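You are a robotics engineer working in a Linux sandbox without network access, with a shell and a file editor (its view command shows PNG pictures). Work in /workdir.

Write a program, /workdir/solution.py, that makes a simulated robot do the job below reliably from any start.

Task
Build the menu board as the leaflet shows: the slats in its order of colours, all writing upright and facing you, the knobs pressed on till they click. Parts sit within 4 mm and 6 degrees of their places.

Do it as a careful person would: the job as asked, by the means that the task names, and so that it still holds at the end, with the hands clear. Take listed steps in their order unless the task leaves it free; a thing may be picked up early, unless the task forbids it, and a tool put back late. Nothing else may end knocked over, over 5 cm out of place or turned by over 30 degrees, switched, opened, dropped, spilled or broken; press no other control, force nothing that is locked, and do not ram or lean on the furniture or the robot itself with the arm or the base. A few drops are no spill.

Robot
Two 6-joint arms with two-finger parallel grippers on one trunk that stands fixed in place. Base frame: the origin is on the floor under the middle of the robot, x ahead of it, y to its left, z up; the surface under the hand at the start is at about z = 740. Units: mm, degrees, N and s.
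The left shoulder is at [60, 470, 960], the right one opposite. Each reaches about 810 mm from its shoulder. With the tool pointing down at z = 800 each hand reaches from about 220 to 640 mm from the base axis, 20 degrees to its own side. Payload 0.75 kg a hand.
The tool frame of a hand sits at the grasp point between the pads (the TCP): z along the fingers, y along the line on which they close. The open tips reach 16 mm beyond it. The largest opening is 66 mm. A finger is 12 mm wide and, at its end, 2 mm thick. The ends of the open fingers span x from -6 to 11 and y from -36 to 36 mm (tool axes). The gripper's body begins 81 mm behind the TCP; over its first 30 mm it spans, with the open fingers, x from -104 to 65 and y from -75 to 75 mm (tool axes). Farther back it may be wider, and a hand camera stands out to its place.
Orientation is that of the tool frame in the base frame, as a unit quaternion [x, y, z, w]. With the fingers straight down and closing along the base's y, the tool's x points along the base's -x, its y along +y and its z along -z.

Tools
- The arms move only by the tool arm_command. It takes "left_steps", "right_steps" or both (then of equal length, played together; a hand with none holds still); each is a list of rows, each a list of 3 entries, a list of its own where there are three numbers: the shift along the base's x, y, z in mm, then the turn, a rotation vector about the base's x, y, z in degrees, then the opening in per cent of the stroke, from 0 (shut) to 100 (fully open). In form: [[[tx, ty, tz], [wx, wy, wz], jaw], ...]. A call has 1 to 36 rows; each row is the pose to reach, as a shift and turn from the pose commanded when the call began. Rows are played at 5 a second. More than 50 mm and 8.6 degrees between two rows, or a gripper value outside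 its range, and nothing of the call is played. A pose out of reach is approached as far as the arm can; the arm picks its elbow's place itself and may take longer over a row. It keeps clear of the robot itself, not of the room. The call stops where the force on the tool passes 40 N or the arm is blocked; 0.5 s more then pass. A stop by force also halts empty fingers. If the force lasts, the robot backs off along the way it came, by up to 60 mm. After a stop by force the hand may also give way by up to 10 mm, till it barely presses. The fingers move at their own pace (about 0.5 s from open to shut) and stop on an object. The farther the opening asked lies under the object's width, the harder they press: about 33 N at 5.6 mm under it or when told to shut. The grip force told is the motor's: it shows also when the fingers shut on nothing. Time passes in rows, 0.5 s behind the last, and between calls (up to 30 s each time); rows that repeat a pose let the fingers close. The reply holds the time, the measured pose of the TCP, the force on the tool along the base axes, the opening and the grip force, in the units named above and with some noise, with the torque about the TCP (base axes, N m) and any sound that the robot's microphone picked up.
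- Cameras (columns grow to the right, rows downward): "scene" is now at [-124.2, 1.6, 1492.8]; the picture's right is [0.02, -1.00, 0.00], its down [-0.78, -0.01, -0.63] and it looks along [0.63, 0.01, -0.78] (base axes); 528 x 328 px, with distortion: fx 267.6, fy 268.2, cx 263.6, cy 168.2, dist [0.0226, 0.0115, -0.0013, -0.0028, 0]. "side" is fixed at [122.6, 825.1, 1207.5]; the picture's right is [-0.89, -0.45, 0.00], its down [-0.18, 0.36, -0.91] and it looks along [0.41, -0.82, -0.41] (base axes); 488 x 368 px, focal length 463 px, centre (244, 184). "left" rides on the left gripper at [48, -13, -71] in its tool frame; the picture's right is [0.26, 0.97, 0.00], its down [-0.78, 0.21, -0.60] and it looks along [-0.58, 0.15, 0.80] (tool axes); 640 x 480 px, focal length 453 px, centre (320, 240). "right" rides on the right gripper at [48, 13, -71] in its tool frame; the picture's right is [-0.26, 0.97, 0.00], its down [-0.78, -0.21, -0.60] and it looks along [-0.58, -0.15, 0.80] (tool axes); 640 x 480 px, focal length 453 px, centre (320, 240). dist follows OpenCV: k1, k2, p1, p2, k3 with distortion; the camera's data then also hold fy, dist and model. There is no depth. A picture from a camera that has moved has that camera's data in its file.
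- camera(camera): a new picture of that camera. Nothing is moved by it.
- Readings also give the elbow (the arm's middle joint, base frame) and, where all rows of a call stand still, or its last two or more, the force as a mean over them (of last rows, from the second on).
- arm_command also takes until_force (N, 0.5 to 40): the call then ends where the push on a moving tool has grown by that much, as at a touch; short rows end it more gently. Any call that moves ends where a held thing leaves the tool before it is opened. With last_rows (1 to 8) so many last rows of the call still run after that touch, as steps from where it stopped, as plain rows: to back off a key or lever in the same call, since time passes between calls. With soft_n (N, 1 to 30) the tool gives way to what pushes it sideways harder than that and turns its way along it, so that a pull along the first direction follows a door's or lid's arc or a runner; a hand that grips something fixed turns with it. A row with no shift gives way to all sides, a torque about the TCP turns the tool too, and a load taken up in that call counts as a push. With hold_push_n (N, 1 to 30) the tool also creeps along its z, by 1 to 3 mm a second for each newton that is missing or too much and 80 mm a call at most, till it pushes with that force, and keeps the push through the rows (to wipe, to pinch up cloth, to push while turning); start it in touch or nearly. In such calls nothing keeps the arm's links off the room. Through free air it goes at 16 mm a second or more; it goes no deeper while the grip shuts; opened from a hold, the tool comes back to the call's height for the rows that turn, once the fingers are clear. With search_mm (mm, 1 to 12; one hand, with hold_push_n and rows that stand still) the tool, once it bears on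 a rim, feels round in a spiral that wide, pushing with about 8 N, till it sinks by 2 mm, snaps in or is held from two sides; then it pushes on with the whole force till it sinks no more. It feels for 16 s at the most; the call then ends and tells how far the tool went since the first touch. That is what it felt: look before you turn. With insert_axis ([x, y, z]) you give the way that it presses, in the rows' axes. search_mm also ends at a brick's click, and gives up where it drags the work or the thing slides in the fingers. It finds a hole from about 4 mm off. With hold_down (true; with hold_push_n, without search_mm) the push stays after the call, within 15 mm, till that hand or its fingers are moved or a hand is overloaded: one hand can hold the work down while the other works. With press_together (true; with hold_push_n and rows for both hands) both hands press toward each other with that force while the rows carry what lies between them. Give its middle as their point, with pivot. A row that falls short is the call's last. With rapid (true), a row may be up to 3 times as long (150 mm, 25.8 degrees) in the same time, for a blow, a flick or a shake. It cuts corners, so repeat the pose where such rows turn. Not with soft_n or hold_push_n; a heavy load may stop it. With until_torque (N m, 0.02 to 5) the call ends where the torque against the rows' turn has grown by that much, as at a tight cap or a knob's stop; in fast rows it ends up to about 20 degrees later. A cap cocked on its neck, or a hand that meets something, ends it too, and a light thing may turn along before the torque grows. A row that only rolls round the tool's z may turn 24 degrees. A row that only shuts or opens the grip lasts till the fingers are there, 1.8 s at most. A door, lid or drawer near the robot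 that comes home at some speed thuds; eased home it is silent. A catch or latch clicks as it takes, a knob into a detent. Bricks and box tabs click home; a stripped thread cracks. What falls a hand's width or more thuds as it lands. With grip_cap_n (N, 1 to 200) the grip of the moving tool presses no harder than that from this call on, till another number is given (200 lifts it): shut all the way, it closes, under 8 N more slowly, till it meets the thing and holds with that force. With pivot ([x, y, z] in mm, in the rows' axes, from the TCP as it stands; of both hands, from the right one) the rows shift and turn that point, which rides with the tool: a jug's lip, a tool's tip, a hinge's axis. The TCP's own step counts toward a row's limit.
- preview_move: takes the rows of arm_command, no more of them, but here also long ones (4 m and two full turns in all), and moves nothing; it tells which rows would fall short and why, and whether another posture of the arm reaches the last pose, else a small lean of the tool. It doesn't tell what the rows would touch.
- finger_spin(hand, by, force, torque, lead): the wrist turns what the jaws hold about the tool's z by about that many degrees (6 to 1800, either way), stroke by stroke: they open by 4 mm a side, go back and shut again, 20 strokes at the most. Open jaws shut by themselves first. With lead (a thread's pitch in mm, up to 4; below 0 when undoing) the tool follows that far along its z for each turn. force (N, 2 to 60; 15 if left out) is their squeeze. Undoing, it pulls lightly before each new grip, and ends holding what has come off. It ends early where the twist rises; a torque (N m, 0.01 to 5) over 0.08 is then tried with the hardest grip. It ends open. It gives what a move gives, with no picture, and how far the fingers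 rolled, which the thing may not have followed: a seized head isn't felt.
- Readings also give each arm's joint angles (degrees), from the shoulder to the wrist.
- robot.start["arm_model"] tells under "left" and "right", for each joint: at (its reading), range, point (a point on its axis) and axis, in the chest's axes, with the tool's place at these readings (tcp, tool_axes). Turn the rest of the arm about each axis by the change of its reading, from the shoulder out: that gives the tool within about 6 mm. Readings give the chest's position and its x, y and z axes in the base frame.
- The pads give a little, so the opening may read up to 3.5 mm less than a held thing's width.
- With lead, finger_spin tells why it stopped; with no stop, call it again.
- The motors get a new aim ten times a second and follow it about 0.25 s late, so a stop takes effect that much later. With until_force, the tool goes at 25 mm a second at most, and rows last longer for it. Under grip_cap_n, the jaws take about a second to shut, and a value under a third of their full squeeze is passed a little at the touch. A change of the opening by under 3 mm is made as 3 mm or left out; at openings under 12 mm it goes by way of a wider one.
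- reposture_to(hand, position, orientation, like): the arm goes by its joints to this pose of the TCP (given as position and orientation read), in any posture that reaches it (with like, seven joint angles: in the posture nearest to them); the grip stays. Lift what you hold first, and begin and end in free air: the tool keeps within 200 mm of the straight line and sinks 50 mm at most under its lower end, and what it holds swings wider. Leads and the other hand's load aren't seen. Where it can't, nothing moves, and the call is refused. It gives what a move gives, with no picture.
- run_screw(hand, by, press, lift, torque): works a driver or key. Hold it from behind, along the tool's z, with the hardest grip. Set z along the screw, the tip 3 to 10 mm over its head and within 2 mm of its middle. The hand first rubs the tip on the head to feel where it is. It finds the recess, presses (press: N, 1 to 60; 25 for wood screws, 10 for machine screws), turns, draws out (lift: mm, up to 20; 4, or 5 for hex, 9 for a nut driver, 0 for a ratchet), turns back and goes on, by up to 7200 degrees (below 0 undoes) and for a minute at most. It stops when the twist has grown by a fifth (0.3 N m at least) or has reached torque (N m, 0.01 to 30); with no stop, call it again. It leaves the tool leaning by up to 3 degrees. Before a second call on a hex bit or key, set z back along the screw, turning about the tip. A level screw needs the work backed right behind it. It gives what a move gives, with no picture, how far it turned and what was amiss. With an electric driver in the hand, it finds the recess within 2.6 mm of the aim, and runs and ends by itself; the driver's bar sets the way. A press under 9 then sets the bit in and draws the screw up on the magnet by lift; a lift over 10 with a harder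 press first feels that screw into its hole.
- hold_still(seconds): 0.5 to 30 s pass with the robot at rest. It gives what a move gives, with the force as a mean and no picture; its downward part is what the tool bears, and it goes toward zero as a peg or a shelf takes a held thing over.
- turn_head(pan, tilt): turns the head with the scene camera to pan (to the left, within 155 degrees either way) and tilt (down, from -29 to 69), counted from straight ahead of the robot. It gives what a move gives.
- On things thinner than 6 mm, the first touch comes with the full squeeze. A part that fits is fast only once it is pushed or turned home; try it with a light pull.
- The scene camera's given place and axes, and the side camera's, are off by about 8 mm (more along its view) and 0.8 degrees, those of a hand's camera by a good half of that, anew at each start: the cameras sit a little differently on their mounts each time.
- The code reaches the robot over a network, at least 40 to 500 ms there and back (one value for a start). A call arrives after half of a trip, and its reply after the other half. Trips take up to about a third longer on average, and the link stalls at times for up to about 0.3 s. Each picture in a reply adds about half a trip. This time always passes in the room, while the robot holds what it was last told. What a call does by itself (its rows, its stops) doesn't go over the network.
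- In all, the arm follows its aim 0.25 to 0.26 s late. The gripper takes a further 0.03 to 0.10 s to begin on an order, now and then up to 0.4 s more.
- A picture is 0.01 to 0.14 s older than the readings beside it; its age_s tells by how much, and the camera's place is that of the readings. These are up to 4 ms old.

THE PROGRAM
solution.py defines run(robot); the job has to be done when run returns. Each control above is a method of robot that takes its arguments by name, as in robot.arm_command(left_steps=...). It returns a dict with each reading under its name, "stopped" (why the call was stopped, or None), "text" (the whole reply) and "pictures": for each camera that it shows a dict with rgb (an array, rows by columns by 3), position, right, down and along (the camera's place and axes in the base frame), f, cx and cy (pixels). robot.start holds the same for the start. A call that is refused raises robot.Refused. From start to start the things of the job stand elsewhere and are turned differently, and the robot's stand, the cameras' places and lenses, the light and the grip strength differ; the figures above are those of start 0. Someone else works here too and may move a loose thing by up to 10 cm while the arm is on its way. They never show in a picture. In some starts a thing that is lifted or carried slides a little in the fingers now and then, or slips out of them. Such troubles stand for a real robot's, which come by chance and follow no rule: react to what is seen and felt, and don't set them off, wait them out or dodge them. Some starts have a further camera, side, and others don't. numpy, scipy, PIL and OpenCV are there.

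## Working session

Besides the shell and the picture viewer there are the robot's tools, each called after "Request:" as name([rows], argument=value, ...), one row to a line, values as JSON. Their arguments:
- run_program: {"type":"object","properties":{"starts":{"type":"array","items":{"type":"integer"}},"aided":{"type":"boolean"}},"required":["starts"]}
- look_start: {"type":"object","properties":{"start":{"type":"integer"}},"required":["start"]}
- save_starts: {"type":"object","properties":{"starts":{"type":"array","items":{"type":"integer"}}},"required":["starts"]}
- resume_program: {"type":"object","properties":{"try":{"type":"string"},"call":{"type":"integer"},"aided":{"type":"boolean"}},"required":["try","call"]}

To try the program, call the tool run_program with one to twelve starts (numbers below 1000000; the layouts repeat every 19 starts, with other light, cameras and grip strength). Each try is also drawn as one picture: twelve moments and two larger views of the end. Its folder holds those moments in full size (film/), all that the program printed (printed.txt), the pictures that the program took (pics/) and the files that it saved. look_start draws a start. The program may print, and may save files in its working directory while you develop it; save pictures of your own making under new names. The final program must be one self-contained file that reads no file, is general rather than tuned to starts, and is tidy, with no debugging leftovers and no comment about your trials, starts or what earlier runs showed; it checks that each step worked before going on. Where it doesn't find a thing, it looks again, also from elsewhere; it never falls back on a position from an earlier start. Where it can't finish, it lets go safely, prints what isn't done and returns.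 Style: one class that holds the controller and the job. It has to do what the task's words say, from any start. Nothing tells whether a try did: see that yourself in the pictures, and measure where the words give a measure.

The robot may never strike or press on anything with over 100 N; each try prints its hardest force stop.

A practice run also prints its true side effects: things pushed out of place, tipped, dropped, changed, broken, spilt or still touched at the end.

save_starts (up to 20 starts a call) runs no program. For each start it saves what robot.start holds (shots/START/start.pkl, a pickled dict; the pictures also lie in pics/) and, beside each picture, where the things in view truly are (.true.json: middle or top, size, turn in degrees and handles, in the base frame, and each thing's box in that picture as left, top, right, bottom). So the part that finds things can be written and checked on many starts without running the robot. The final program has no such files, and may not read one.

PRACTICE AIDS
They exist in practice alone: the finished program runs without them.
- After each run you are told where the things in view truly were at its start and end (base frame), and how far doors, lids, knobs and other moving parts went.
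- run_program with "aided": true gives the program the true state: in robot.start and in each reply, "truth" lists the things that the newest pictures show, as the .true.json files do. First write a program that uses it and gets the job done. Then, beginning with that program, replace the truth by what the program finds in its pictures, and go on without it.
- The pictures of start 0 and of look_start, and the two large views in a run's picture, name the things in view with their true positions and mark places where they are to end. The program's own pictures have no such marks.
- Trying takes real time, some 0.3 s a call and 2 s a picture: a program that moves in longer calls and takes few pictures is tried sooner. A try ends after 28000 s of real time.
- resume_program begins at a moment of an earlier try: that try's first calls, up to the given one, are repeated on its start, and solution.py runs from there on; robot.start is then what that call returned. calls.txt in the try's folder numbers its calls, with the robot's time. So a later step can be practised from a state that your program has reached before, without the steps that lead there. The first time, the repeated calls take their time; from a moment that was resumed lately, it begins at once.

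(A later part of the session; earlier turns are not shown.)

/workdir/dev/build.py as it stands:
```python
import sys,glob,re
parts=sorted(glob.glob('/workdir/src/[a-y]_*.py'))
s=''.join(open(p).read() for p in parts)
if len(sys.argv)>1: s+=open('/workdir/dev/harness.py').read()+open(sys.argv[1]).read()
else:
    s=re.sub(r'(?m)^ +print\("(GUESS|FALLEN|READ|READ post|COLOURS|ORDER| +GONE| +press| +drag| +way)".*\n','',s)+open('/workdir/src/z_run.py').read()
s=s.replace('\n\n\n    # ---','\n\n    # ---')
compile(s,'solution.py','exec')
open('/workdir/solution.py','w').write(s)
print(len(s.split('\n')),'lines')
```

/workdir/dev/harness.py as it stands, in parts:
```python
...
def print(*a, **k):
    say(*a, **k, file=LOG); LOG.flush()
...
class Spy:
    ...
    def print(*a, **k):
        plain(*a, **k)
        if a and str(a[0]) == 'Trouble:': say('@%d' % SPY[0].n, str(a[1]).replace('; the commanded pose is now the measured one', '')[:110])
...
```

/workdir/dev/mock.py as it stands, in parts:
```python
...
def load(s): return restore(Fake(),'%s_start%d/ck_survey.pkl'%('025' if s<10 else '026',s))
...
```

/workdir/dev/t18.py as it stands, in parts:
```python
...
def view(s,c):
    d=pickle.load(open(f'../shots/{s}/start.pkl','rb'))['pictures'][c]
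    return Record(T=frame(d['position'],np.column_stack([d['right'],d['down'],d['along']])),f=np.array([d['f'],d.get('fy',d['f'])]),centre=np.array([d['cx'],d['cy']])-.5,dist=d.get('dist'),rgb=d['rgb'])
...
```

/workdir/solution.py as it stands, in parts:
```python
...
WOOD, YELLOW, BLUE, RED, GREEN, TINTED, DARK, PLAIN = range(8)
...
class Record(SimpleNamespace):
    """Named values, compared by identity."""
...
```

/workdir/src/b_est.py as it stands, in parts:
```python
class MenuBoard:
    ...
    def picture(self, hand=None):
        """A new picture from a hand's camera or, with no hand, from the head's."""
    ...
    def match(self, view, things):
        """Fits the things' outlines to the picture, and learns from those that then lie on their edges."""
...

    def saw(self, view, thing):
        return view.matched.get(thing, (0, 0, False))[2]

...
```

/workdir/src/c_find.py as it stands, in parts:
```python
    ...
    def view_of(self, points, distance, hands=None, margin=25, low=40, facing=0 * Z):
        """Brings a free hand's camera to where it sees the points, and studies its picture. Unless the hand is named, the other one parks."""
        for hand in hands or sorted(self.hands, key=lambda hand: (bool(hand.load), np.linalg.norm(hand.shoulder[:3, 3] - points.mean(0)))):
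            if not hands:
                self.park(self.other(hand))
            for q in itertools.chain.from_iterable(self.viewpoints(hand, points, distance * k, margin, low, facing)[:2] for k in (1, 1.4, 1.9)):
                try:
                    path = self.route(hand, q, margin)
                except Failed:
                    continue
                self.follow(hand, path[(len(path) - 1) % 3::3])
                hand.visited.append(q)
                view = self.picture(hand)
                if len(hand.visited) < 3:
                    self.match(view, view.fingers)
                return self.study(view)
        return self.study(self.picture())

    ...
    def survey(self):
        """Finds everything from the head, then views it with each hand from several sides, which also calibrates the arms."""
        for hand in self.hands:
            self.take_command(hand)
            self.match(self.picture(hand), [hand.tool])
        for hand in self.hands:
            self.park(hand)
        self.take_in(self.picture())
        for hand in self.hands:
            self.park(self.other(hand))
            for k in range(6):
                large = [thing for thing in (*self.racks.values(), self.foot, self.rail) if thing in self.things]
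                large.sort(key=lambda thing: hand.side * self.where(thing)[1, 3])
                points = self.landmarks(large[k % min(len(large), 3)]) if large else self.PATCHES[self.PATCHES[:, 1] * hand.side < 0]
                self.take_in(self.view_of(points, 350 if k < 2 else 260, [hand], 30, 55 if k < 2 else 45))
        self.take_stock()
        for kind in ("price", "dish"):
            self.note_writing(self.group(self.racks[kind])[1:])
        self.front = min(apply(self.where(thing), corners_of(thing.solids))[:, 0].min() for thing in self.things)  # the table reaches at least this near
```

```bash
cd /workdir && python3 - <<'E'
p='src/b_est.py';s=open(p).read()
s=s.replace('''    def saw(self, view, thing):''','''    def match_fingers(self, view):
        """Learns the camera's place on the hand. All that is dark counts alike for this, as the shades within a finger form edges too."""
        maps = view.maps.copy()
        maps[DARK] = np.minimum(maps[DARK], np.quantile(maps[DARK], 0.33) + 1.2)
        self.match(Record(**{**vars(view), "maps": maps}), view.fingers)

    def saw(self, view, thing):''')
open(p,'w').write(s)
p='src/c_find.py';s=open(p).read()
assert s.count('self.match(view, view.fingers)')==1 and s.count('self.match(self.picture(hand), [hand.tool])')==1
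s=s.replace('self.match(view, view.fingers)','self.match_fingers(view)').replace('self.match(self.picture(hand), [hand.tool])','self.match_fingers(self.picture(hand))')
open(p,'w').write(s)
E
grep -n "fingers\b" src/*.py | grep -n match; python3 dev/build.py; grep -n "print(\|show(" solution.py; python3 -m pyflakes solution.py 2>&1 | head; cp solution.py dev/solution_v4.py; rm -rf dev/src_v4; cp -r src dev/src_v4; diff solution.py dev/solution_v3.py
```

```text
3:src/b_est.py:117:                      spacing=6 if hand else 2.5, fingers=[hand.tool] if hand else [], matched={}, slid=set())
5:src/b_est.py:202:    def match_fingers(self, view):
6:src/b_est.py:206:        self.match(Record(**{**vars(view), "maps": maps}), view.fingers)
8:src/c_find.py:149:                    self.match_fingers(view)
9:src/c_find.py:206:            self.match_fingers(self.picture(hand))
2048 lines
2025:            print("Trouble:", trouble)
2043:        print("Not done: " + "; ".join(undone) if undone else "The menu board is built.")
python3.13: No module named pyflakes
776,781d775
<     def match_fingers(self, view):
<         """Learns the camera's place on the hand. All that is dark counts alike for this, as the shades within a finger form edges too."""
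<         maps = view.maps.copy()
<         maps[DARK] = np.minimum(maps[DARK], np.quantile(maps[DARK], 0.33) + 1.2)
<         self.match(Record(**{**vars(view), "maps": maps}), view.fingers)
< 
942c936
<                     self.match_fingers(view)
---
>                     self.match(view, view.fingers)
998c992
<             self.match_fingers(self.picture(hand))
---
>             self.match(self.picture(hand), [hand.tool])
1131d1124
<         shown &= np.transpose([cast(point, cameras[:, :3, 3] - point, [(self.STAND, np.eye(4))])[0] > 1 for point in points])
1665c1658
<         for _ in range(4):
---
>         for _ in range(3):
```

Request:
run_program(starts=[100,101,102,103,104,105,106,107,108,109,110,111])

```text
start 100: the program ran to its end; ended at 1311 s after 824 calls; force stops 0; side effects: none; picture: runs/059_start100/film.png
truly, at the start (base frame, mm): menu board foot middle [464.0, 28.0, 755.0], turned 65.0 degrees; grooved post middle [416.0, -303.0, 839.0], turned -95.0 degrees; grooved post middle [495.0, -310.0, 839.0], turned -95.0 degrees; grooved post middle [575.0, -317.0, 839.0], turned -95.0 degrees; dish slat middle [405.0, 341.0, 761.0], turned -97.0 degrees; dish slat middle [286.0, 355.0, 761.0], turned -97.0 degrees; dish slat middle [465.0, 334.0, 761.0], turned -97.0 degrees; dish slat middle [346.0, 348.0, 761.0], turned -97.0 degrees; price slat middle [347.0, -215.0, 761.0], turned -90.0 degrees; price slat middle [467.0, -215.0, 761.0], turned -90.0 degrees; price slat middle [287.0, -215.0, 761.0], turned -90.0 degrees; price slat middle [407.0, -215.0, 761.0], turned -90.0 degrees; top rail middle [308.0, -25.0, 753.0], turned -97.0 degrees; post knob middle [217.0, -47.0, 753.0], turned -7.0 degrees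; post knob middle [230.0, -334.0, 753.0], turned -104.0 degrees; post knob middle [241.0, -155.0, 753.0], turned 72.0 degrees
truly, at the end (base frame, mm): menu board foot middle [409.0, 33.0, 755.0], turned -89.0 degrees; grooved post middle [410.0, -12.0, 843.0], turned 91.0 degrees; grooved post middle [411.0, -92.0, 843.0], turned 90.0 degrees; grooved post middle [407.0, 157.0, 843.0], turned -89.0 degrees; dish slat middle [408.0, 72.0, 786.0], turned -89.0 degrees; dish slat middle [409.0, 73.0, 818.0], turned -89.0 degrees; dish slat middle [409.0, 73.0, 849.0], turned -89.0 degrees; dish slat middle [409.0, 73.0, 881.0], turned -89.0 degrees; price slat middle [411.0, -51.0, 786.0], turned -89.0 degrees; price slat middle [410.0, -52.0, 818.0], turned -89.0 degrees; price slat middle [410.0, -51.0, 849.0], turned -89.0 degrees; price slat middle [411.0, -52.0, 881.0], turned -89.0 degrees; top rail middle [410.0, 33.0, 912.0], turned -89.0 degrees; post knob middle [407.0, 157.0, 938.0], turned 42.0 degrees; post knob middle [411.0, -92.0, 938.0], turned 37.0 degrees; post knob middle [410.0, -12.0, 938.0], turned -58.0 degrees
Trouble: the fingers missed the foot
The menu board is built.

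start 101: the program ran to its end; ended at 1371 s after 783 calls; force stops 0; side effects: none; picture: runs/059_start101/film.png
truly, at the start (base frame, mm): menu board foot middle [494.0, -25.0, 755.0], turned -111.0 degrees; grooved post middle [390.0, -386.0, 839.0], turned -79.0 degrees; grooved post middle [469.0, -371.0, 839.0], turned -79.0 degrees; grooved post middle [548.0, -356.0, 839.0], turned -79.0 degrees; dish slat middle [491.0, 314.0, 761.0], turned -70.0 degrees; dish slat middle [378.0, 273.0, 761.0], turned -70.0 degrees; dish slat middle [548.0, 334.0, 761.0], turned -70.0 degrees; dish slat middle [435.0, 294.0, 761.0], turned -70.0 degrees; price slat middle [449.0, -240.0, 761.0], turned -96.0 degrees; price slat middle [569.0, -253.0, 761.0], turned -96.0 degrees; price slat middle [390.0, -234.0, 761.0], turned -96.0 degrees; price slat middle [509.0, -247.0, 761.0], turned -96.0 degrees; top rail middle [296.0, 46.0, 753.0], turned -94.0 degrees; post knob middle [358.0, 64.0, 753.0], turned 108.0 degrees; post knob middle [302.0, -346.0, 753.0], turned -172.0 degrees; post knob middle [261.0, -364.0, 753.0], turned -101.0 degrees
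truly, at the end (base frame, mm): menu board foot middle [378.0, -20.0, 755.0], turned -90.0 degrees; grooved post middle [378.0, -66.0, 843.0], turned 90.0 degrees; grooved post middle [379.0, 104.0, 843.0], turned 90.0 degrees; grooved post middle [378.0, -145.0, 843.0], turned -90.0 degrees; dish slat middle [378.0, 19.0, 786.0], turned -90.0 degrees; dish slat middle [378.0, 18.0, 818.0], turned -90.0 degrees; dish slat middle [378.0, 19.0, 849.0], turned -90.0 degrees; dish slat middle [378.0, 19.0, 881.0], turned -90.0 degrees; price slat middle [378.0, -106.0, 786.0], turned -90.0 degrees; price slat middle [378.0, -104.0, 818.0], turned -90.0 degrees; price slat middle [378.0, -105.0, 849.0], turned -90.0 degrees; price slat middle [378.0, -105.0, 881.0], turned -91.0 degrees; top rail middle [379.0, -21.0, 912.0], turned -90.0 degrees; post knob middle [379.0, 104.0, 938.0], turned 112.0 degrees; post knob middle [378.0, -66.0, 938.0], turned -34.0 degrees; post knob middle [378.0, -145.0, 938.0], turned -99.0 degrees
The menu board is built.

start 102: the program ran to its end; ended at 1441 s after 893 calls; force stops 0; side effects: none; picture: runs/059_start102/film.png
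truly, at the start (base frame, mm): menu board foot middle [547.0, 38.0, 755.0], turned 65.0 degrees; grooved post middle [444.0, -302.0, 839.0], turned -89.0 degrees; grooved post middle [524.0, -301.0, 839.0], turned -89.0 degrees; grooved post middle [604.0, -300.0, 839.0], turned -89.0 degrees; dish slat middle [494.0, 316.0, 761.0], turned -84.0 degrees; dish slat middle [375.0, 304.0, 761.0], turned -84.0 degrees; dish slat middle [554.0, 321.0, 761.0], turned -84.0 degrees; dish slat middle [435.0, 310.0, 761.0], turned -84.0 degrees; price slat middle [466.0, -188.0, 761.0], turned -99.0 degrees; price slat middle [585.0, -207.0, 761.0], turned -99.0 degrees; price slat middle [407.0, -179.0, 761.0], turned -99.0 degrees; price slat middle [525.0, -197.0, 761.0], turned -99.0 degrees; top rail middle [296.0, 161.0, 753.0], turned -92.0 degrees; post knob middle [443.0, -419.0, 753.0], turned 178.0 degrees; post knob middle [360.0, -339.0, 753.0], turned 23.0 degrees; post knob middle [341.0, -403.0, 753.0], turned -64.0 degrees
truly, at the end (base frame, mm): menu board foot middle [433.0, 42.0, 755.0], turned -91.0 degrees; grooved post middle [432.0, -3.0, 843.0], turned 90.0 degrees; grooved post middle [432.0, -82.0, 843.0], turned 89.0 degrees; grooved post middle [434.0, 166.0, 843.0], turned -90.0 degrees; dish slat middle [433.0, 81.0, 786.0], turned -91.0 degrees; dish slat middle [434.0, 82.0, 818.0], turned -91.0 degrees; dish slat middle [434.0, 82.0, 849.0], turned -91.0 degrees; dish slat middle [434.0, 82.0, 881.0], turned -91.0 degrees; price slat middle [432.0, -43.0, 786.0], turned -91.0 degrees; price slat middle [432.0, -42.0, 818.0], turned -91.0 degrees; price slat middle [432.0, -43.0, 849.0], turned -91.0 degrees; price slat middle [432.0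, -42.0, 881.0], turned -91.0 degrees; top rail middle [433.0, 41.0, 912.0], turned -91.0 degrees; post knob middle [434.0, 166.0, 938.0], turned 138.0 degrees; post knob middle [432.0, -82.0, 938.0], turned -62.0 degrees; post knob middle [432.0, -3.0, 938.0], turned 79.0 degrees
Trouble: the foot isn't where it should be
The menu board is built.

start 103: the program ran to its end; ended at 1180 s after 797 calls; force stops 0; side effects: none; picture: runs/059_start103/film.png
truly, at the start (base frame, mm): menu board foot middle [480.0, -45.0, 755.0], turned -70.0 degrees; grooved post middle [495.0, -397.0, 839.0], turned -79.0 degrees; grooved post middle [574.0, -382.0, 839.0], turned -79.0 degrees; grooved post middle [652.0, -367.0, 839.0], turned -79.0 degrees; dish slat middle [611.0, 308.0, 761.0], turned -66.0 degrees; dish slat middle [501.0, 260.0, 761.0], turned -66.0 degrees; dish slat middle [666.0, 333.0, 761.0], turned -66.0 degrees; dish slat middle [556.0, 284.0, 761.0], turned -66.0 degrees; price slat middle [431.0, -255.0, 761.0], turned -89.0 degrees; price slat middle [551.0, -254.0, 761.0], turned -89.0 degrees; price slat middle [371.0, -256.0, 761.0], turned -89.0 degrees; price slat middle [491.0, -254.0, 761.0], turned -89.0 degrees; top rail middle [336.0, -18.0, 753.0], turned 88.0 degrees; post knob middle [345.0, -346.0, 753.0], turned -127.0 degrees; post knob middle [367.0, -392.0, 753.0], turned -92.0 degrees; post knob middle [403.0, -488.0, 753.0], turned -1.0 degrees
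truly, at the end (base frame, mm): menu board foot middle [418.0, 22.0, 755.0], turned -90.0 degrees; grooved post middle [419.0, 146.0, 843.0], turned 90.0 degrees; grooved post middle [418.0, -23.0, 843.0], turned -90.0 degrees; grooved post middle [417.0, -102.0, 843.0], turned -91.0 degrees; dish slat middle [418.0, 61.0, 786.0], turned -90.0 degrees; dish slat middle [418.0, 61.0, 818.0], turned -90.0 degrees; dish slat middle [419.0, 62.0, 849.0], turned -90.0 degrees; dish slat middle [419.0, 62.0, 881.0], turned -90.0 degrees; price slat middle [418.0, -63.0, 786.0], turned -90.0 degrees; price slat middle [418.0, -62.0, 818.0], turned -91.0 degrees; price slat middle [418.0, -62.0, 849.0], turned -91.0 degrees; price slat middle [418.0, -62.0, 881.0], turned -90.0 degrees; top rail middle [417.0, 22.0, 912.0], turned -90.0 degrees; post knob middle [417.0, -102.0, 938.0], turned -123.0 degrees; post knob middle [418.0, -23.0, 938.0], turned 46.0 degrees; post knob middle [419.0, 146.0, 938.0], turned 138.0 degrees
The menu board is built.

start 104: the program ran to its end; ended at 1185 s after 788 calls; force stops 0; side effects: none; picture: runs/059_start104/film.png
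truly, at the start (base frame, mm): menu board foot middle [491.0, -12.0, 755.0], turned 48.0 degrees; grooved post middle [283.0, -385.0, 839.0], turned -86.0 degrees; grooved post middle [363.0, -379.0, 839.0], turned -86.0 degrees; grooved post middle [443.0, -374.0, 839.0], turned -86.0 degrees; dish slat middle [432.0, 247.0, 761.0], turned -80.0 degrees; dish slat middle [314.0, 226.0, 761.0], turned -80.0 degrees; dish slat middle [491.0, 258.0, 761.0], turned -80.0 degrees; dish slat middle [373.0, 236.0, 761.0], turned -80.0 degrees; price slat middle [359.0, -251.0, 761.0], turned -79.0 degrees; price slat middle [477.0, -228.0, 761.0], turned -79.0 degrees; price slat middle [300.0, -263.0, 761.0], turned -79.0 degrees; price slat middle [418.0, -240.0, 761.0], turned -79.0 degrees; top rail middle [317.0, -40.0, 753.0], turned -90.0 degrees; post knob middle [255.0, -68.0, 753.0], turned 125.0 degrees; post knob middle [607.0, -304.0, 753.0], turned -96.0 degrees; post knob middle [420.0, -466.0, 753.0], turned -2.0 degrees
truly, at the end (base frame, mm): menu board foot middle [369.0, -19.0, 755.0], turned -90.0 degrees; grooved post middle [370.0, -143.0, 843.0], turned -90.0 degrees; grooved post middle [370.0, -64.0, 843.0], turned 90.0 degrees; grooved post middle [369.0, 105.0, 843.0], turned -89.0 degrees; dish slat middle [370.0, 21.0, 786.0], turned -90.0 degrees; dish slat middle [370.0, 20.0, 818.0], turned -90.0 degrees; dish slat middle [370.0, 20.0, 849.0], turned -90.0 degrees; dish slat middle [369.0, 20.0, 881.0], turned -90.0 degrees; price slat middle [371.0, -104.0, 786.0], turned -90.0 degrees; price slat middle [370.0, -103.0, 818.0], turned -90.0 degrees; price slat middle [370.0, -104.0, 849.0], turned -90.0 degrees; price slat middle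 [370.0, -104.0, 881.0], turned -89.0 degrees; top rail middle [369.0, -18.0, 912.0], turned -89.0 degrees; post knob middle [370.0, -143.0, 938.0], turned 132.0 degrees; post knob middle [370.0, -64.0, 938.0], turned -91.0 degrees; post knob middle [369.0, 105.0, 938.0], turned 139.0 degrees
The menu board is built.

start 105: the program ran to its end; ended at 1715 s after 924 calls; force stops 0; side effects: none; picture: runs/059_start105/film.png
truly, at the start (base frame, mm): menu board foot middle [540.0, -105.0, 755.0], turned -180.0 degrees; grooved post middle [405.0, -319.0, 839.0], turned -92.0 degrees; grooved post middle [485.0, -323.0, 839.0], turned -92.0 degrees; grooved post middle [565.0, -326.0, 839.0], turned -92.0 degrees; dish slat middle [597.0, 310.0, 761.0], turned -99.0 degrees; dish slat middle [478.0, 329.0, 761.0], turned -99.0 degrees; dish slat middle [656.0, 300.0, 761.0], turned -99.0 degrees; dish slat middle [538.0, 319.0, 761.0], turned -99.0 degrees; price slat middle [464.0, -210.0, 761.0], turned -91.0 degrees; price slat middle [584.0, -211.0, 761.0], turned -91.0 degrees; price slat middle [404.0, -209.0, 761.0], turned -91.0 degrees; price slat middle [524.0, -210.0, 761.0], turned -91.0 degrees; top rail middle [528.0, 134.0, 753.0], turned 159.0 degrees; post knob middle [639.0, -233.0, 753.0], turned 158.0 degrees; post knob middle [310.0, -369.0, 753.0], turned 33.0 degrees; post knob middle [312.0, -196.0, 753.0], turned 65.0 degrees
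truly, at the end (base frame, mm): menu board foot middle [383.0, 0.0, 755.0], turned -91.0 degrees; grooved post middle [381.0, -124.0, 843.0], turned -91.0 degrees; grooved post middle [383.0, -45.0, 843.0], turned 89.0 degrees; grooved post middle [386.0, 124.0, 843.0], turned -90.0 degrees; dish slat middle [385.0, 39.0, 786.0], turned -91.0 degrees; dish slat middle [384.0, 39.0, 818.0], turned -91.0 degrees; dish slat middle [385.0, 40.0, 849.0], turned -91.0 degrees; dish slat middle [385.0, 41.0, 881.0], turned -91.0 degrees; price slat middle [382.0, -84.0, 786.0], turned -91.0 degrees; price slat middle [382.0, -85.0, 818.0], turned -91.0 degrees; price slat middle [382.0, -84.0, 849.0], turned -91.0 degrees; price slat middle [382.0, -84.0, 881.0], turned -91.0 degrees; top rail middle [384.0, 0.0, 912.0], turned -91.0 degrees; post knob middle [381.0, -125.0, 938.0], turned 162.0 degrees; post knob middle [383.0, -45.0, 938.0], turned -144.0 degrees; post knob middle [386.0, 125.0, 938.0], turned 115.0 degrees
Trouble: the left arm was stopped: stopped in row 5 (left hand): the held thing left the tool; the commanded pose is now the measured one
The menu board is built.

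start 106: the program ran to its end; ended at 1250 s after 766 calls; force stops 0; side effects: none; picture: runs/059_start106/film.png
truly, at the start (base frame, mm): menu board foot middle [455.0, 41.0, 755.0], turned -83.0 degrees; grooved post middle [273.0, -311.0, 839.0], turned -118.0 degrees; grooved post middle [344.0, -348.0, 839.0], turned -118.0 degrees; grooved post middle [415.0, -385.0, 839.0], turned -118.0 degrees; dish slat middle [364.0, 296.0, 761.0], turned -94.0 degrees; dish slat middle [245.0, 305.0, 761.0], turned -94.0 degrees; dish slat middle [424.0, 292.0, 761.0], turned -94.0 degrees; dish slat middle [305.0, 300.0, 761.0], turned -94.0 degrees; price slat middle [423.0, -208.0, 761.0], turned -86.0 degrees; price slat middle [542.0, -199.0, 761.0], turned -86.0 degrees; price slat middle [363.0, -213.0, 761.0], turned -86.0 degrees; price slat middle [483.0, -204.0, 761.0], turned -86.0 degrees; top rail middle [296.0, 17.0, 753.0], turned 90.0 degrees; post knob middle [286.0, -225.0, 753.0], turned -89.0 degrees; post knob middle [221.0, -68.0, 753.0], turned 93.0 degrees; post knob middle [356.0, -77.0, 753.0], turned -38.0 degrees
truly, at the end (base frame, mm): menu board foot middle [448.0, 17.0, 755.0], turned -89.0 degrees; grooved post middle [451.0, -107.0, 843.0], turned -89.0 degrees; grooved post middle [449.0, -27.0, 843.0], turned 91.0 degrees; grooved post middle [447.0, 141.0, 843.0], turned -89.0 degrees; dish slat middle [448.0, 57.0, 786.0], turned -89.0 degrees; dish slat middle [448.0, 57.0, 818.0], turned -89.0 degrees; dish slat middle [448.0, 57.0, 849.0], turned -89.0 degrees; dish slat middle [448.0, 57.0, 881.0], turned -89.0 degrees; price slat middle [450.0, -66.0, 786.0], turned -89.0 degrees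; price slat middle [450.0, -67.0, 818.0], turned -89.0 degrees; price slat middle [450.0, -67.0, 849.0], turned -89.0 degrees; price slat middle [450.0, -66.0, 881.0], turned -89.0 degrees; top rail middle [448.0, 17.0, 912.0], turned -89.0 degrees; post knob middle [449.0, -27.0, 938.0], turned 148.0 degrees; post knob middle [447.0, 141.0, 938.0], turned 142.0 degrees; post knob middle [451.0, -107.0, 938.0], turned -31.0 degrees
Trouble: the left arm was stopped: stopped in row 5 (left hand): the held thing left the tool; the commanded pose is now the measured one
Trouble: the rail isn't where it should be
The menu board is built.

start 107: the program ran to its end; ended at 1302 s after 780 calls; force stops 0; side effects: none; picture: runs/059_start107/film.png
truly, at the start (base frame, mm): menu board foot middle [523.0, -32.0, 755.0], turned 77.0 degrees; grooved post middle [433.0, -418.0, 839.0], turned -87.0 degrees; grooved post middle [513.0, -413.0, 839.0], turned -87.0 degrees; grooved post middle [593.0, -408.0, 839.0], turned -87.0 degrees; dish slat middle [403.0, 265.0, 761.0], turned -65.0 degrees; dish slat middle [294.0, 215.0, 761.0], turned -65.0 degrees; dish slat middle [457.0, 291.0, 761.0], turned -65.0 degrees; dish slat middle [348.0, 240.0, 761.0], turned -65.0 degrees; price slat middle [408.0, -303.0, 761.0], turned -99.0 degrees; price slat middle [527.0, -320.0, 761.0], turned -99.0 degrees; price slat middle [349.0, -294.0, 761.0], turned -99.0 degrees; price slat middle [467.0, -311.0, 761.0], turned -99.0 degrees; top rail middle [302.0, -48.0, 753.0], turned -116.0 degrees; post knob middle [286.0, -406.0, 753.0], turned -127.0 degrees; post knob middle [273.0, -455.0, 753.0], turned 111.0 degrees; post knob middle [252.0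, -342.0, 753.0], turned -110.0 degrees
truly, at the end (base frame, mm): menu board foot middle [348.0, -40.0, 755.0], turned -90.0 degrees; grooved post middle [347.0, -164.0, 843.0], turned -91.0 degrees; grooved post middle [348.0, -85.0, 843.0], turned -90.0 degrees; grooved post middle [349.0, 84.0, 843.0], turned -90.0 degrees; dish slat middle [348.0, -1.0, 786.0], turned -90.0 degrees; dish slat middle [348.0, 0.0, 818.0], turned -91.0 degrees; dish slat middle [348.0, -1.0, 849.0], turned -91.0 degrees; dish slat middle [348.0, -1.0, 881.0], turned -90.0 degrees; price slat middle [348.0, -125.0, 786.0], turned -90.0 degrees; price slat middle [347.0, -124.0, 818.0], turned -90.0 degrees; price slat middle [348.0, -124.0, 849.0], turned -90.0 degrees; price slat middle [347.0, -124.0, 881.0], turned -90.0 degrees; top rail middle [348.0, -41.0, 912.0], turned -91.0 degrees; post knob middle [349.0, 84.0, 938.0], turned 13.0 degrees; post knob middle [347.0, -164.0, 938.0], turned 112.0 degrees; post knob middle [348.0, -85.0, 938.0], turned 31.0 degrees
The menu board is built.

start 108: the program ran to its end; ended at 1604 s after 879 calls; force stops 0; side effects: none; picture: runs/059_start108/film.png
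truly, at the start (base frame, mm): menu board foot middle [496.0, 82.0, 755.0], turned -141.0 degrees; grooved post middle [349.0, -331.0, 839.0], turned -87.0 degrees; grooved post middle [429.0, -327.0, 839.0], turned -87.0 degrees; grooved post middle [509.0, -323.0, 839.0], turned -87.0 degrees; dish slat middle [399.0, 356.0, 761.0], turned -73.0 degrees; dish slat middle [284.0, 321.0, 761.0], turned -73.0 degrees; dish slat middle [456.0, 374.0, 761.0], turned -73.0 degrees; dish slat middle [342.0, 338.0, 761.0], turned -73.0 degrees; price slat middle [434.0, -147.0, 761.0], turned -82.0 degrees; price slat middle [553.0, -131.0, 761.0], turned -82.0 degrees; price slat middle [375.0, -156.0, 761.0], turned -82.0 degrees; price slat middle [494.0, -139.0, 761.0], turned -82.0 degrees; top rail middle [307.0, 58.0, 753.0], turned 89.0 degrees; post knob middle [250.0, -7.0, 753.0], turned 163.0 degrees; post knob middle [257.0, 70.0, 753.0], turned 140.0 degrees; post knob middle [460.0, -447.0, 753.0], turned -38.0 degrees
truly, at the end (base frame, mm): menu board foot middle [383.0, 55.0, 755.0], turned -91.0 degrees; grooved post middle [382.0, -69.0, 843.0], turned -91.0 degrees; grooved post middle [385.0, 179.0, 843.0], turned -91.0 degrees; grooved post middle [383.0, 10.0, 843.0], turned 89.0 degrees; dish slat middle [384.0, 93.0, 786.0], turned -91.0 degrees; dish slat middle [383.0, 94.0, 818.0], turned -91.0 degrees; dish slat middle [384.0, 94.0, 849.0], turned -91.0 degrees; dish slat middle [384.0, 94.0, 881.0], turned -91.0 degrees; price slat middle [382.0, -29.0, 786.0], turned -90.0 degrees; price slat middle [382.0, -29.0, 818.0], turned -91.0 degrees; price slat middle [383.0, -29.0, 849.0], turned -90.0 degrees; price slat middle [383.0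, -29.0, 881.0], turned -90.0 degrees; top rail middle [384.0, 55.0, 912.0], turned -91.0 degrees; post knob middle [385.0, 179.0, 938.0], turned 164.0 degrees; post knob middle [383.0, 10.0, 938.0], turned -79.0 degrees; post knob middle [382.0, -69.0, 938.0], turned -35.0 degrees
Trouble: the foot isn't where it should be
The menu board is built.

start 109: the program ran to its end; ended at 1272 s after 819 calls; force stops 0; side effects: none; picture: runs/059_start109/film.png
truly, at the start (base frame, mm): menu board foot middle [442.0, -4.0, 755.0], turned -95.0 degrees; grooved post middle [274.0, -356.0, 839.0], turned -88.0 degrees; grooved post middle [354.0, -352.0, 839.0], turned -88.0 degrees; grooved post middle [434.0, -349.0, 839.0], turned -88.0 degrees; dish slat middle [378.0, 276.0, 761.0], turned -73.0 degrees; dish slat middle [263.0, 241.0, 761.0], turned -73.0 degrees; dish slat middle [435.0, 293.0, 761.0], turned -73.0 degrees; dish slat middle [320.0, 258.0, 761.0], turned -73.0 degrees; price slat middle [380.0, -242.0, 761.0], turned -82.0 degrees; price slat middle [499.0, -226.0, 761.0], turned -82.0 degrees; price slat middle [321.0, -250.0, 761.0], turned -82.0 degrees; price slat middle [440.0, -234.0, 761.0], turned -82.0 degrees; top rail middle [238.0, -58.0, 753.0], turned 80.0 degrees; post knob middle [379.0, -457.0, 753.0], turned -68.0 degrees; post knob middle [345.0, -103.0, 753.0], turned -130.0 degrees; post knob middle [288.0, -486.0, 753.0], turned -34.0 degrees
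truly, at the end (base frame, mm): menu board foot middle [437.0, -4.0, 755.0], turned -90.0 degrees; grooved post middle [437.0, 120.0, 843.0], turned 91.0 degrees; grooved post middle [437.0, -49.0, 843.0], turned 90.0 degrees; grooved post middle [437.0, -128.0, 843.0], turned 89.0 degrees; dish slat middle [437.0, 35.0, 786.0], turned -90.0 degrees; dish slat middle [437.0, 35.0, 818.0], turned -90.0 degrees; dish slat middle [437.0, 36.0, 849.0], turned -90.0 degrees; dish slat middle [437.0, 36.0, 881.0], turned -90.0 degrees; price slat middle [437.0, -89.0, 786.0], turned -90.0 degrees; price slat middle [437.0, -88.0, 818.0], turned -90.0 degrees; price slat middle [437.0, -88.0, 849.0], turned -90.0 degrees; price slat middle [437.0, -88.0, 881.0], turned -90.0 degrees; top rail middle [437.0, -4.0, 912.0], turned -90.0 degrees; post knob middle [437.0, -49.0, 938.0], turned 72.0 degrees; post knob middle [437.0, 121.0, 938.0], turned -124.0 degrees; post knob middle [437.0, -128.0, 938.0], turned 61.0 degrees
The menu board is built.

start 110: the program ran to its end; ended at 1326 s after 848 calls; force stops 0; side effects: none; picture: runs/059_start110/film.png
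truly, at the start (base frame, mm): menu board foot middle [379.0, -63.0, 755.0], turned -7.0 degrees; grooved post middle [360.0, -480.0, 839.0], turned -87.0 degrees; grooved post middle [440.0, -477.0, 839.0], turned -87.0 degrees; grooved post middle [520.0, -473.0, 839.0], turned -87.0 degrees; dish slat middle [469.0, 167.0, 761.0], turned -91.0 degrees; dish slat middle [349.0, 169.0, 761.0], turned -91.0 degrees; dish slat middle [529.0, 165.0, 761.0], turned -91.0 degrees; dish slat middle [409.0, 168.0, 761.0], turned -91.0 degrees; price slat middle [437.0, -347.0, 761.0], turned -82.0 degrees; price slat middle [556.0, -329.0, 761.0], turned -82.0 degrees; price slat middle [378.0, -356.0, 761.0], turned -82.0 degrees; price slat middle [496.0, -338.0, 761.0], turned -82.0 degrees; top rail middle [613.0, -117.0, 753.0], turned 100.0 degrees; post knob middle [452.0, -257.0, 753.0], turned -145.0 degrees; post knob middle [325.0, -261.0, 753.0], turned 51.0 degrees; post knob middle [261.0, -477.0, 753.0], turned 155.0 degrees
truly, at the end (base frame, mm): menu board foot middle [416.0, -104.0, 755.0], turned -89.0 degrees; grooved post middle [417.0, -228.0, 843.0], turned -90.0 degrees; grooved post middle [416.0, -148.0, 843.0], turned -89.0 degrees; grooved post middle [414.0, 20.0, 843.0], turned 91.0 degrees; dish slat middle [415.0, -64.0, 786.0], turned -89.0 degrees; dish slat middle [416.0, -64.0, 818.0], turned -89.0 degrees; dish slat middle [415.0, -64.0, 849.0], turned -89.0 degrees; dish slat middle [415.0, -64.0, 881.0], turned -89.0 degrees; price slat middle [417.0, -188.0, 786.0], turned -89.0 degrees; price slat middle [417.0, -189.0, 818.0], turned -89.0 degrees; price slat middle [417.0, -187.0, 849.0], turned -89.0 degrees; price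 slat middle [417.0, -188.0, 881.0], turned -89.0 degrees; top rail middle [417.0, -103.0, 912.0], turned -89.0 degrees; post knob middle [414.0, 20.0, 938.0], turned 88.0 degrees; post knob middle [416.0, -148.0, 938.0], turned 55.0 degrees; post knob middle [417.0, -227.0, 938.0], turned 161.0 degrees
The menu board is built.

start 111: the program ran to its end; ended at 1401 s after 790 calls; force stops 0; side effects: none; picture: runs/059_start111/film.png
truly, at the start (base frame, mm): menu board foot middle [531.0, -3.0, 755.0], turned -83.0 degrees; grooved post middle [360.0, -293.0, 839.0], turned -93.0 degrees; grooved post middle [439.0, -298.0, 839.0], turned -93.0 degrees; grooved post middle [519.0, -302.0, 839.0], turned -93.0 degrees; dish slat middle [503.0, 286.0, 761.0], turned -99.0 degrees; dish slat middle [385.0, 305.0, 761.0], turned -99.0 degrees; dish slat middle [563.0, 277.0, 761.0], turned -99.0 degrees; dish slat middle [444.0, 296.0, 761.0], turned -99.0 degrees; price slat middle [447.0, -215.0, 761.0], turned -90.0 degrees; price slat middle [567.0, -215.0, 761.0], turned -90.0 degrees; price slat middle [387.0, -215.0, 761.0], turned -90.0 degrees; price slat middle [507.0, -215.0, 761.0], turned -90.0 degrees; top rail middle [377.0, 52.0, 753.0], turned 69.0 degrees; post knob middle [288.0, -306.0, 753.0], turned -98.0 degrees; post knob middle [470.0, -398.0, 753.0], turned 42.0 degrees; post knob middle [415.0, -122.0, 753.0], turned 57.0 degrees
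truly, at the end (base frame, mm): menu board foot middle [383.0, 22.0, 755.0], turned -89.0 degrees; grooved post middle [384.0, -23.0, 843.0], turned -89.0 degrees; grooved post middle [381.0, 146.0, 843.0], turned -89.0 degrees; grooved post middle [386.0, -102.0, 843.0], turned -89.0 degrees; dish slat middle [383.0, 61.0, 786.0], turned -89.0 degrees; dish slat middle [382.0, 61.0, 818.0], turned -89.0 degrees; dish slat middle [382.0, 61.0, 849.0], turned -89.0 degrees; dish slat middle [382.0, 62.0, 881.0], turned -89.0 degrees; price slat middle [385.0, -62.0, 786.0], turned -88.0 degrees; price slat middle [385.0, -62.0, 818.0], turned -88.0 degrees; price slat middle [385.0, -62.0, 849.0], turned -88.0 degrees; price slat middle [385.0, -63.0, 881.0], turned -88.0 degrees; top rail middle [384.0, 21.0, 912.0], turned -89.0 degrees; post knob middle [386.0, -102.0, 938.0], turned 41.0 degrees; post knob middle [381.0, 146.0, 938.0], turned 1.0 degrees; post knob middle [384.0, -23.0, 938.0], turned 61.0 degrees
The menu board is built.
```

```bash
cd /workdir && ls runs/059_start100 runs/059_start100/film && python3 -c "
import cv2;print(cv2.imread('runs/059_start100/film.png').shape)" && ls runs/059_start100/pics | tail -12
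```

```text
runs/059_start100:
calls.txt
film
film.png
pics
printed.txt
solution.py

runs/059_start100/film:
00_0s.png
01_63s.png
02_124s.png
03_224s.png
04_315s.png
05_455s.png
06_652s.png
07_784s.png
08_904s.png
09_1027s.png
10_1161s.png
11_1311s.png
(1000, 1280, 3)
830_right.json
830_right.png
834_right.json
834_right.png
837_right.json
837_right.png
846_right.json
846_right.png
851_right.json
851_right.png
855_right.json
855_right.png
```

View /workdir/runs/059_start105/film.png

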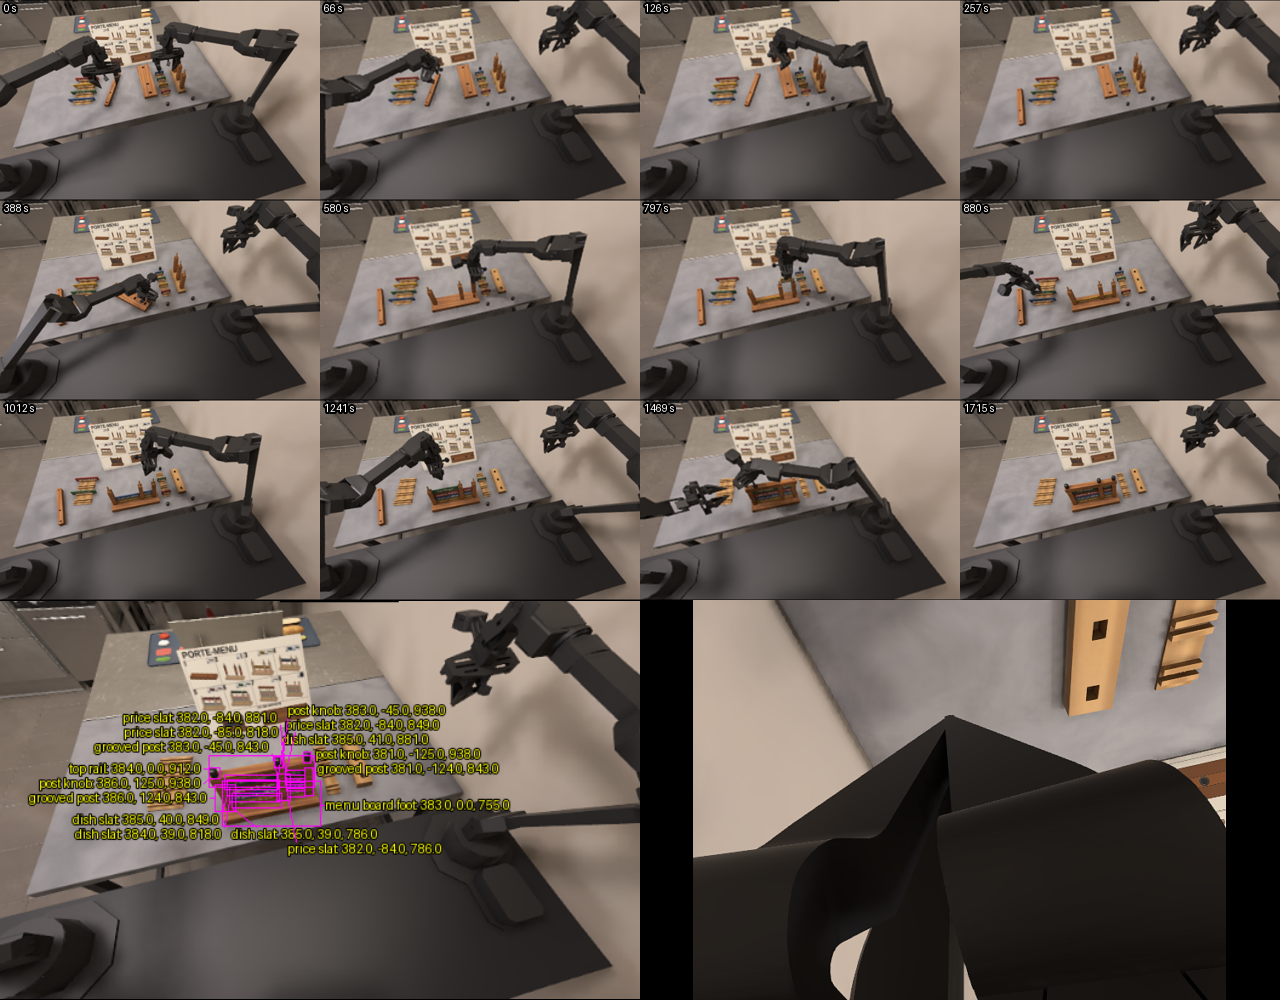

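```bash
cd /workdir && cat > dev/fronts.py <<'E'
import glob,json,sys,cv2,numpy as np,os
ims=[]
for d in sorted(glob.glob('runs/%s_start*'%sys.argv[1])):
    best=None
    fs=sorted(glob.glob(d+'/pics/*_left.json')+glob.glob(d+'/pics/*_right.json'),key=lambda f:int(os.path.basename(f).split('_')[0]))
    for i,f in enumerate(fs):
        j=json.load(open(f));a=np.array(j['along'])
        s=a[0]+ (2 if i>len(fs)*0.72 else 0)+0.3*i/len(fs)
        if best is None or s>best[0]: best=(s,f,j)
    im=cv2.imread(best[1][:-5]+'.png');j=best[2]
    up=np.array([j['right'][2],j['down'][2]]);ang=np.degrees(np.arctan2(up[0],-up[1]))
    im=cv2.warpAffine(im,cv2.getRotationMatrix2D((320,240),ang,1),(640,480))
    cv2.putText(im,d[-8:]+' '+os.path.basename(best[1]),(5,18),0,.6,(0,255,255),2);ims.append(im)
ims+=[np.zeros_like(ims[0])]*(-len(ims)%3)
cv2.imwrite('dev/a.png',np.vstack([np.hstack(ims[i:i+3]) for i in range(0,len(ims),3)]))
E
python3 dev/fronts.py 059; for s in 100 102 105 106 108; do echo == $s; grep -n reposture runs/059_start$s/calls.txt | tr '\n' ' '; echo; done
```

```text
== 100
1:1 0.9 s reposture_to 4:4 3.2 s reposture_to 126:126 292.2 s reposture_to 127:127 293.1 s reposture_to 
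== 102
1:1 0.9 s reposture_to 4:4 3.1 s reposture_to 159:159 373.9 s reposture_to 160:160 374.8 s reposture_to 
== 105
1:1 1.0 s reposture_to 4:4 4.2 s reposture_to 416:416 850.6 s reposture_to 417:417 851.8 s reposture_to 
== 106
1:1 1.0 s reposture_to 4:4 3.6 s reposture_to 231:231 396.5 s reposture_to 232:232 397.5 s reposture_to 544:544 914.4 s reposture_to 545:545 915.3 s reposture_to 
== 108
1:1 1.0 s reposture_to 4:4 3.8 s reposture_to 124:124 306.6 s reposture_to 125:125 307.8 s reposture_to 
```

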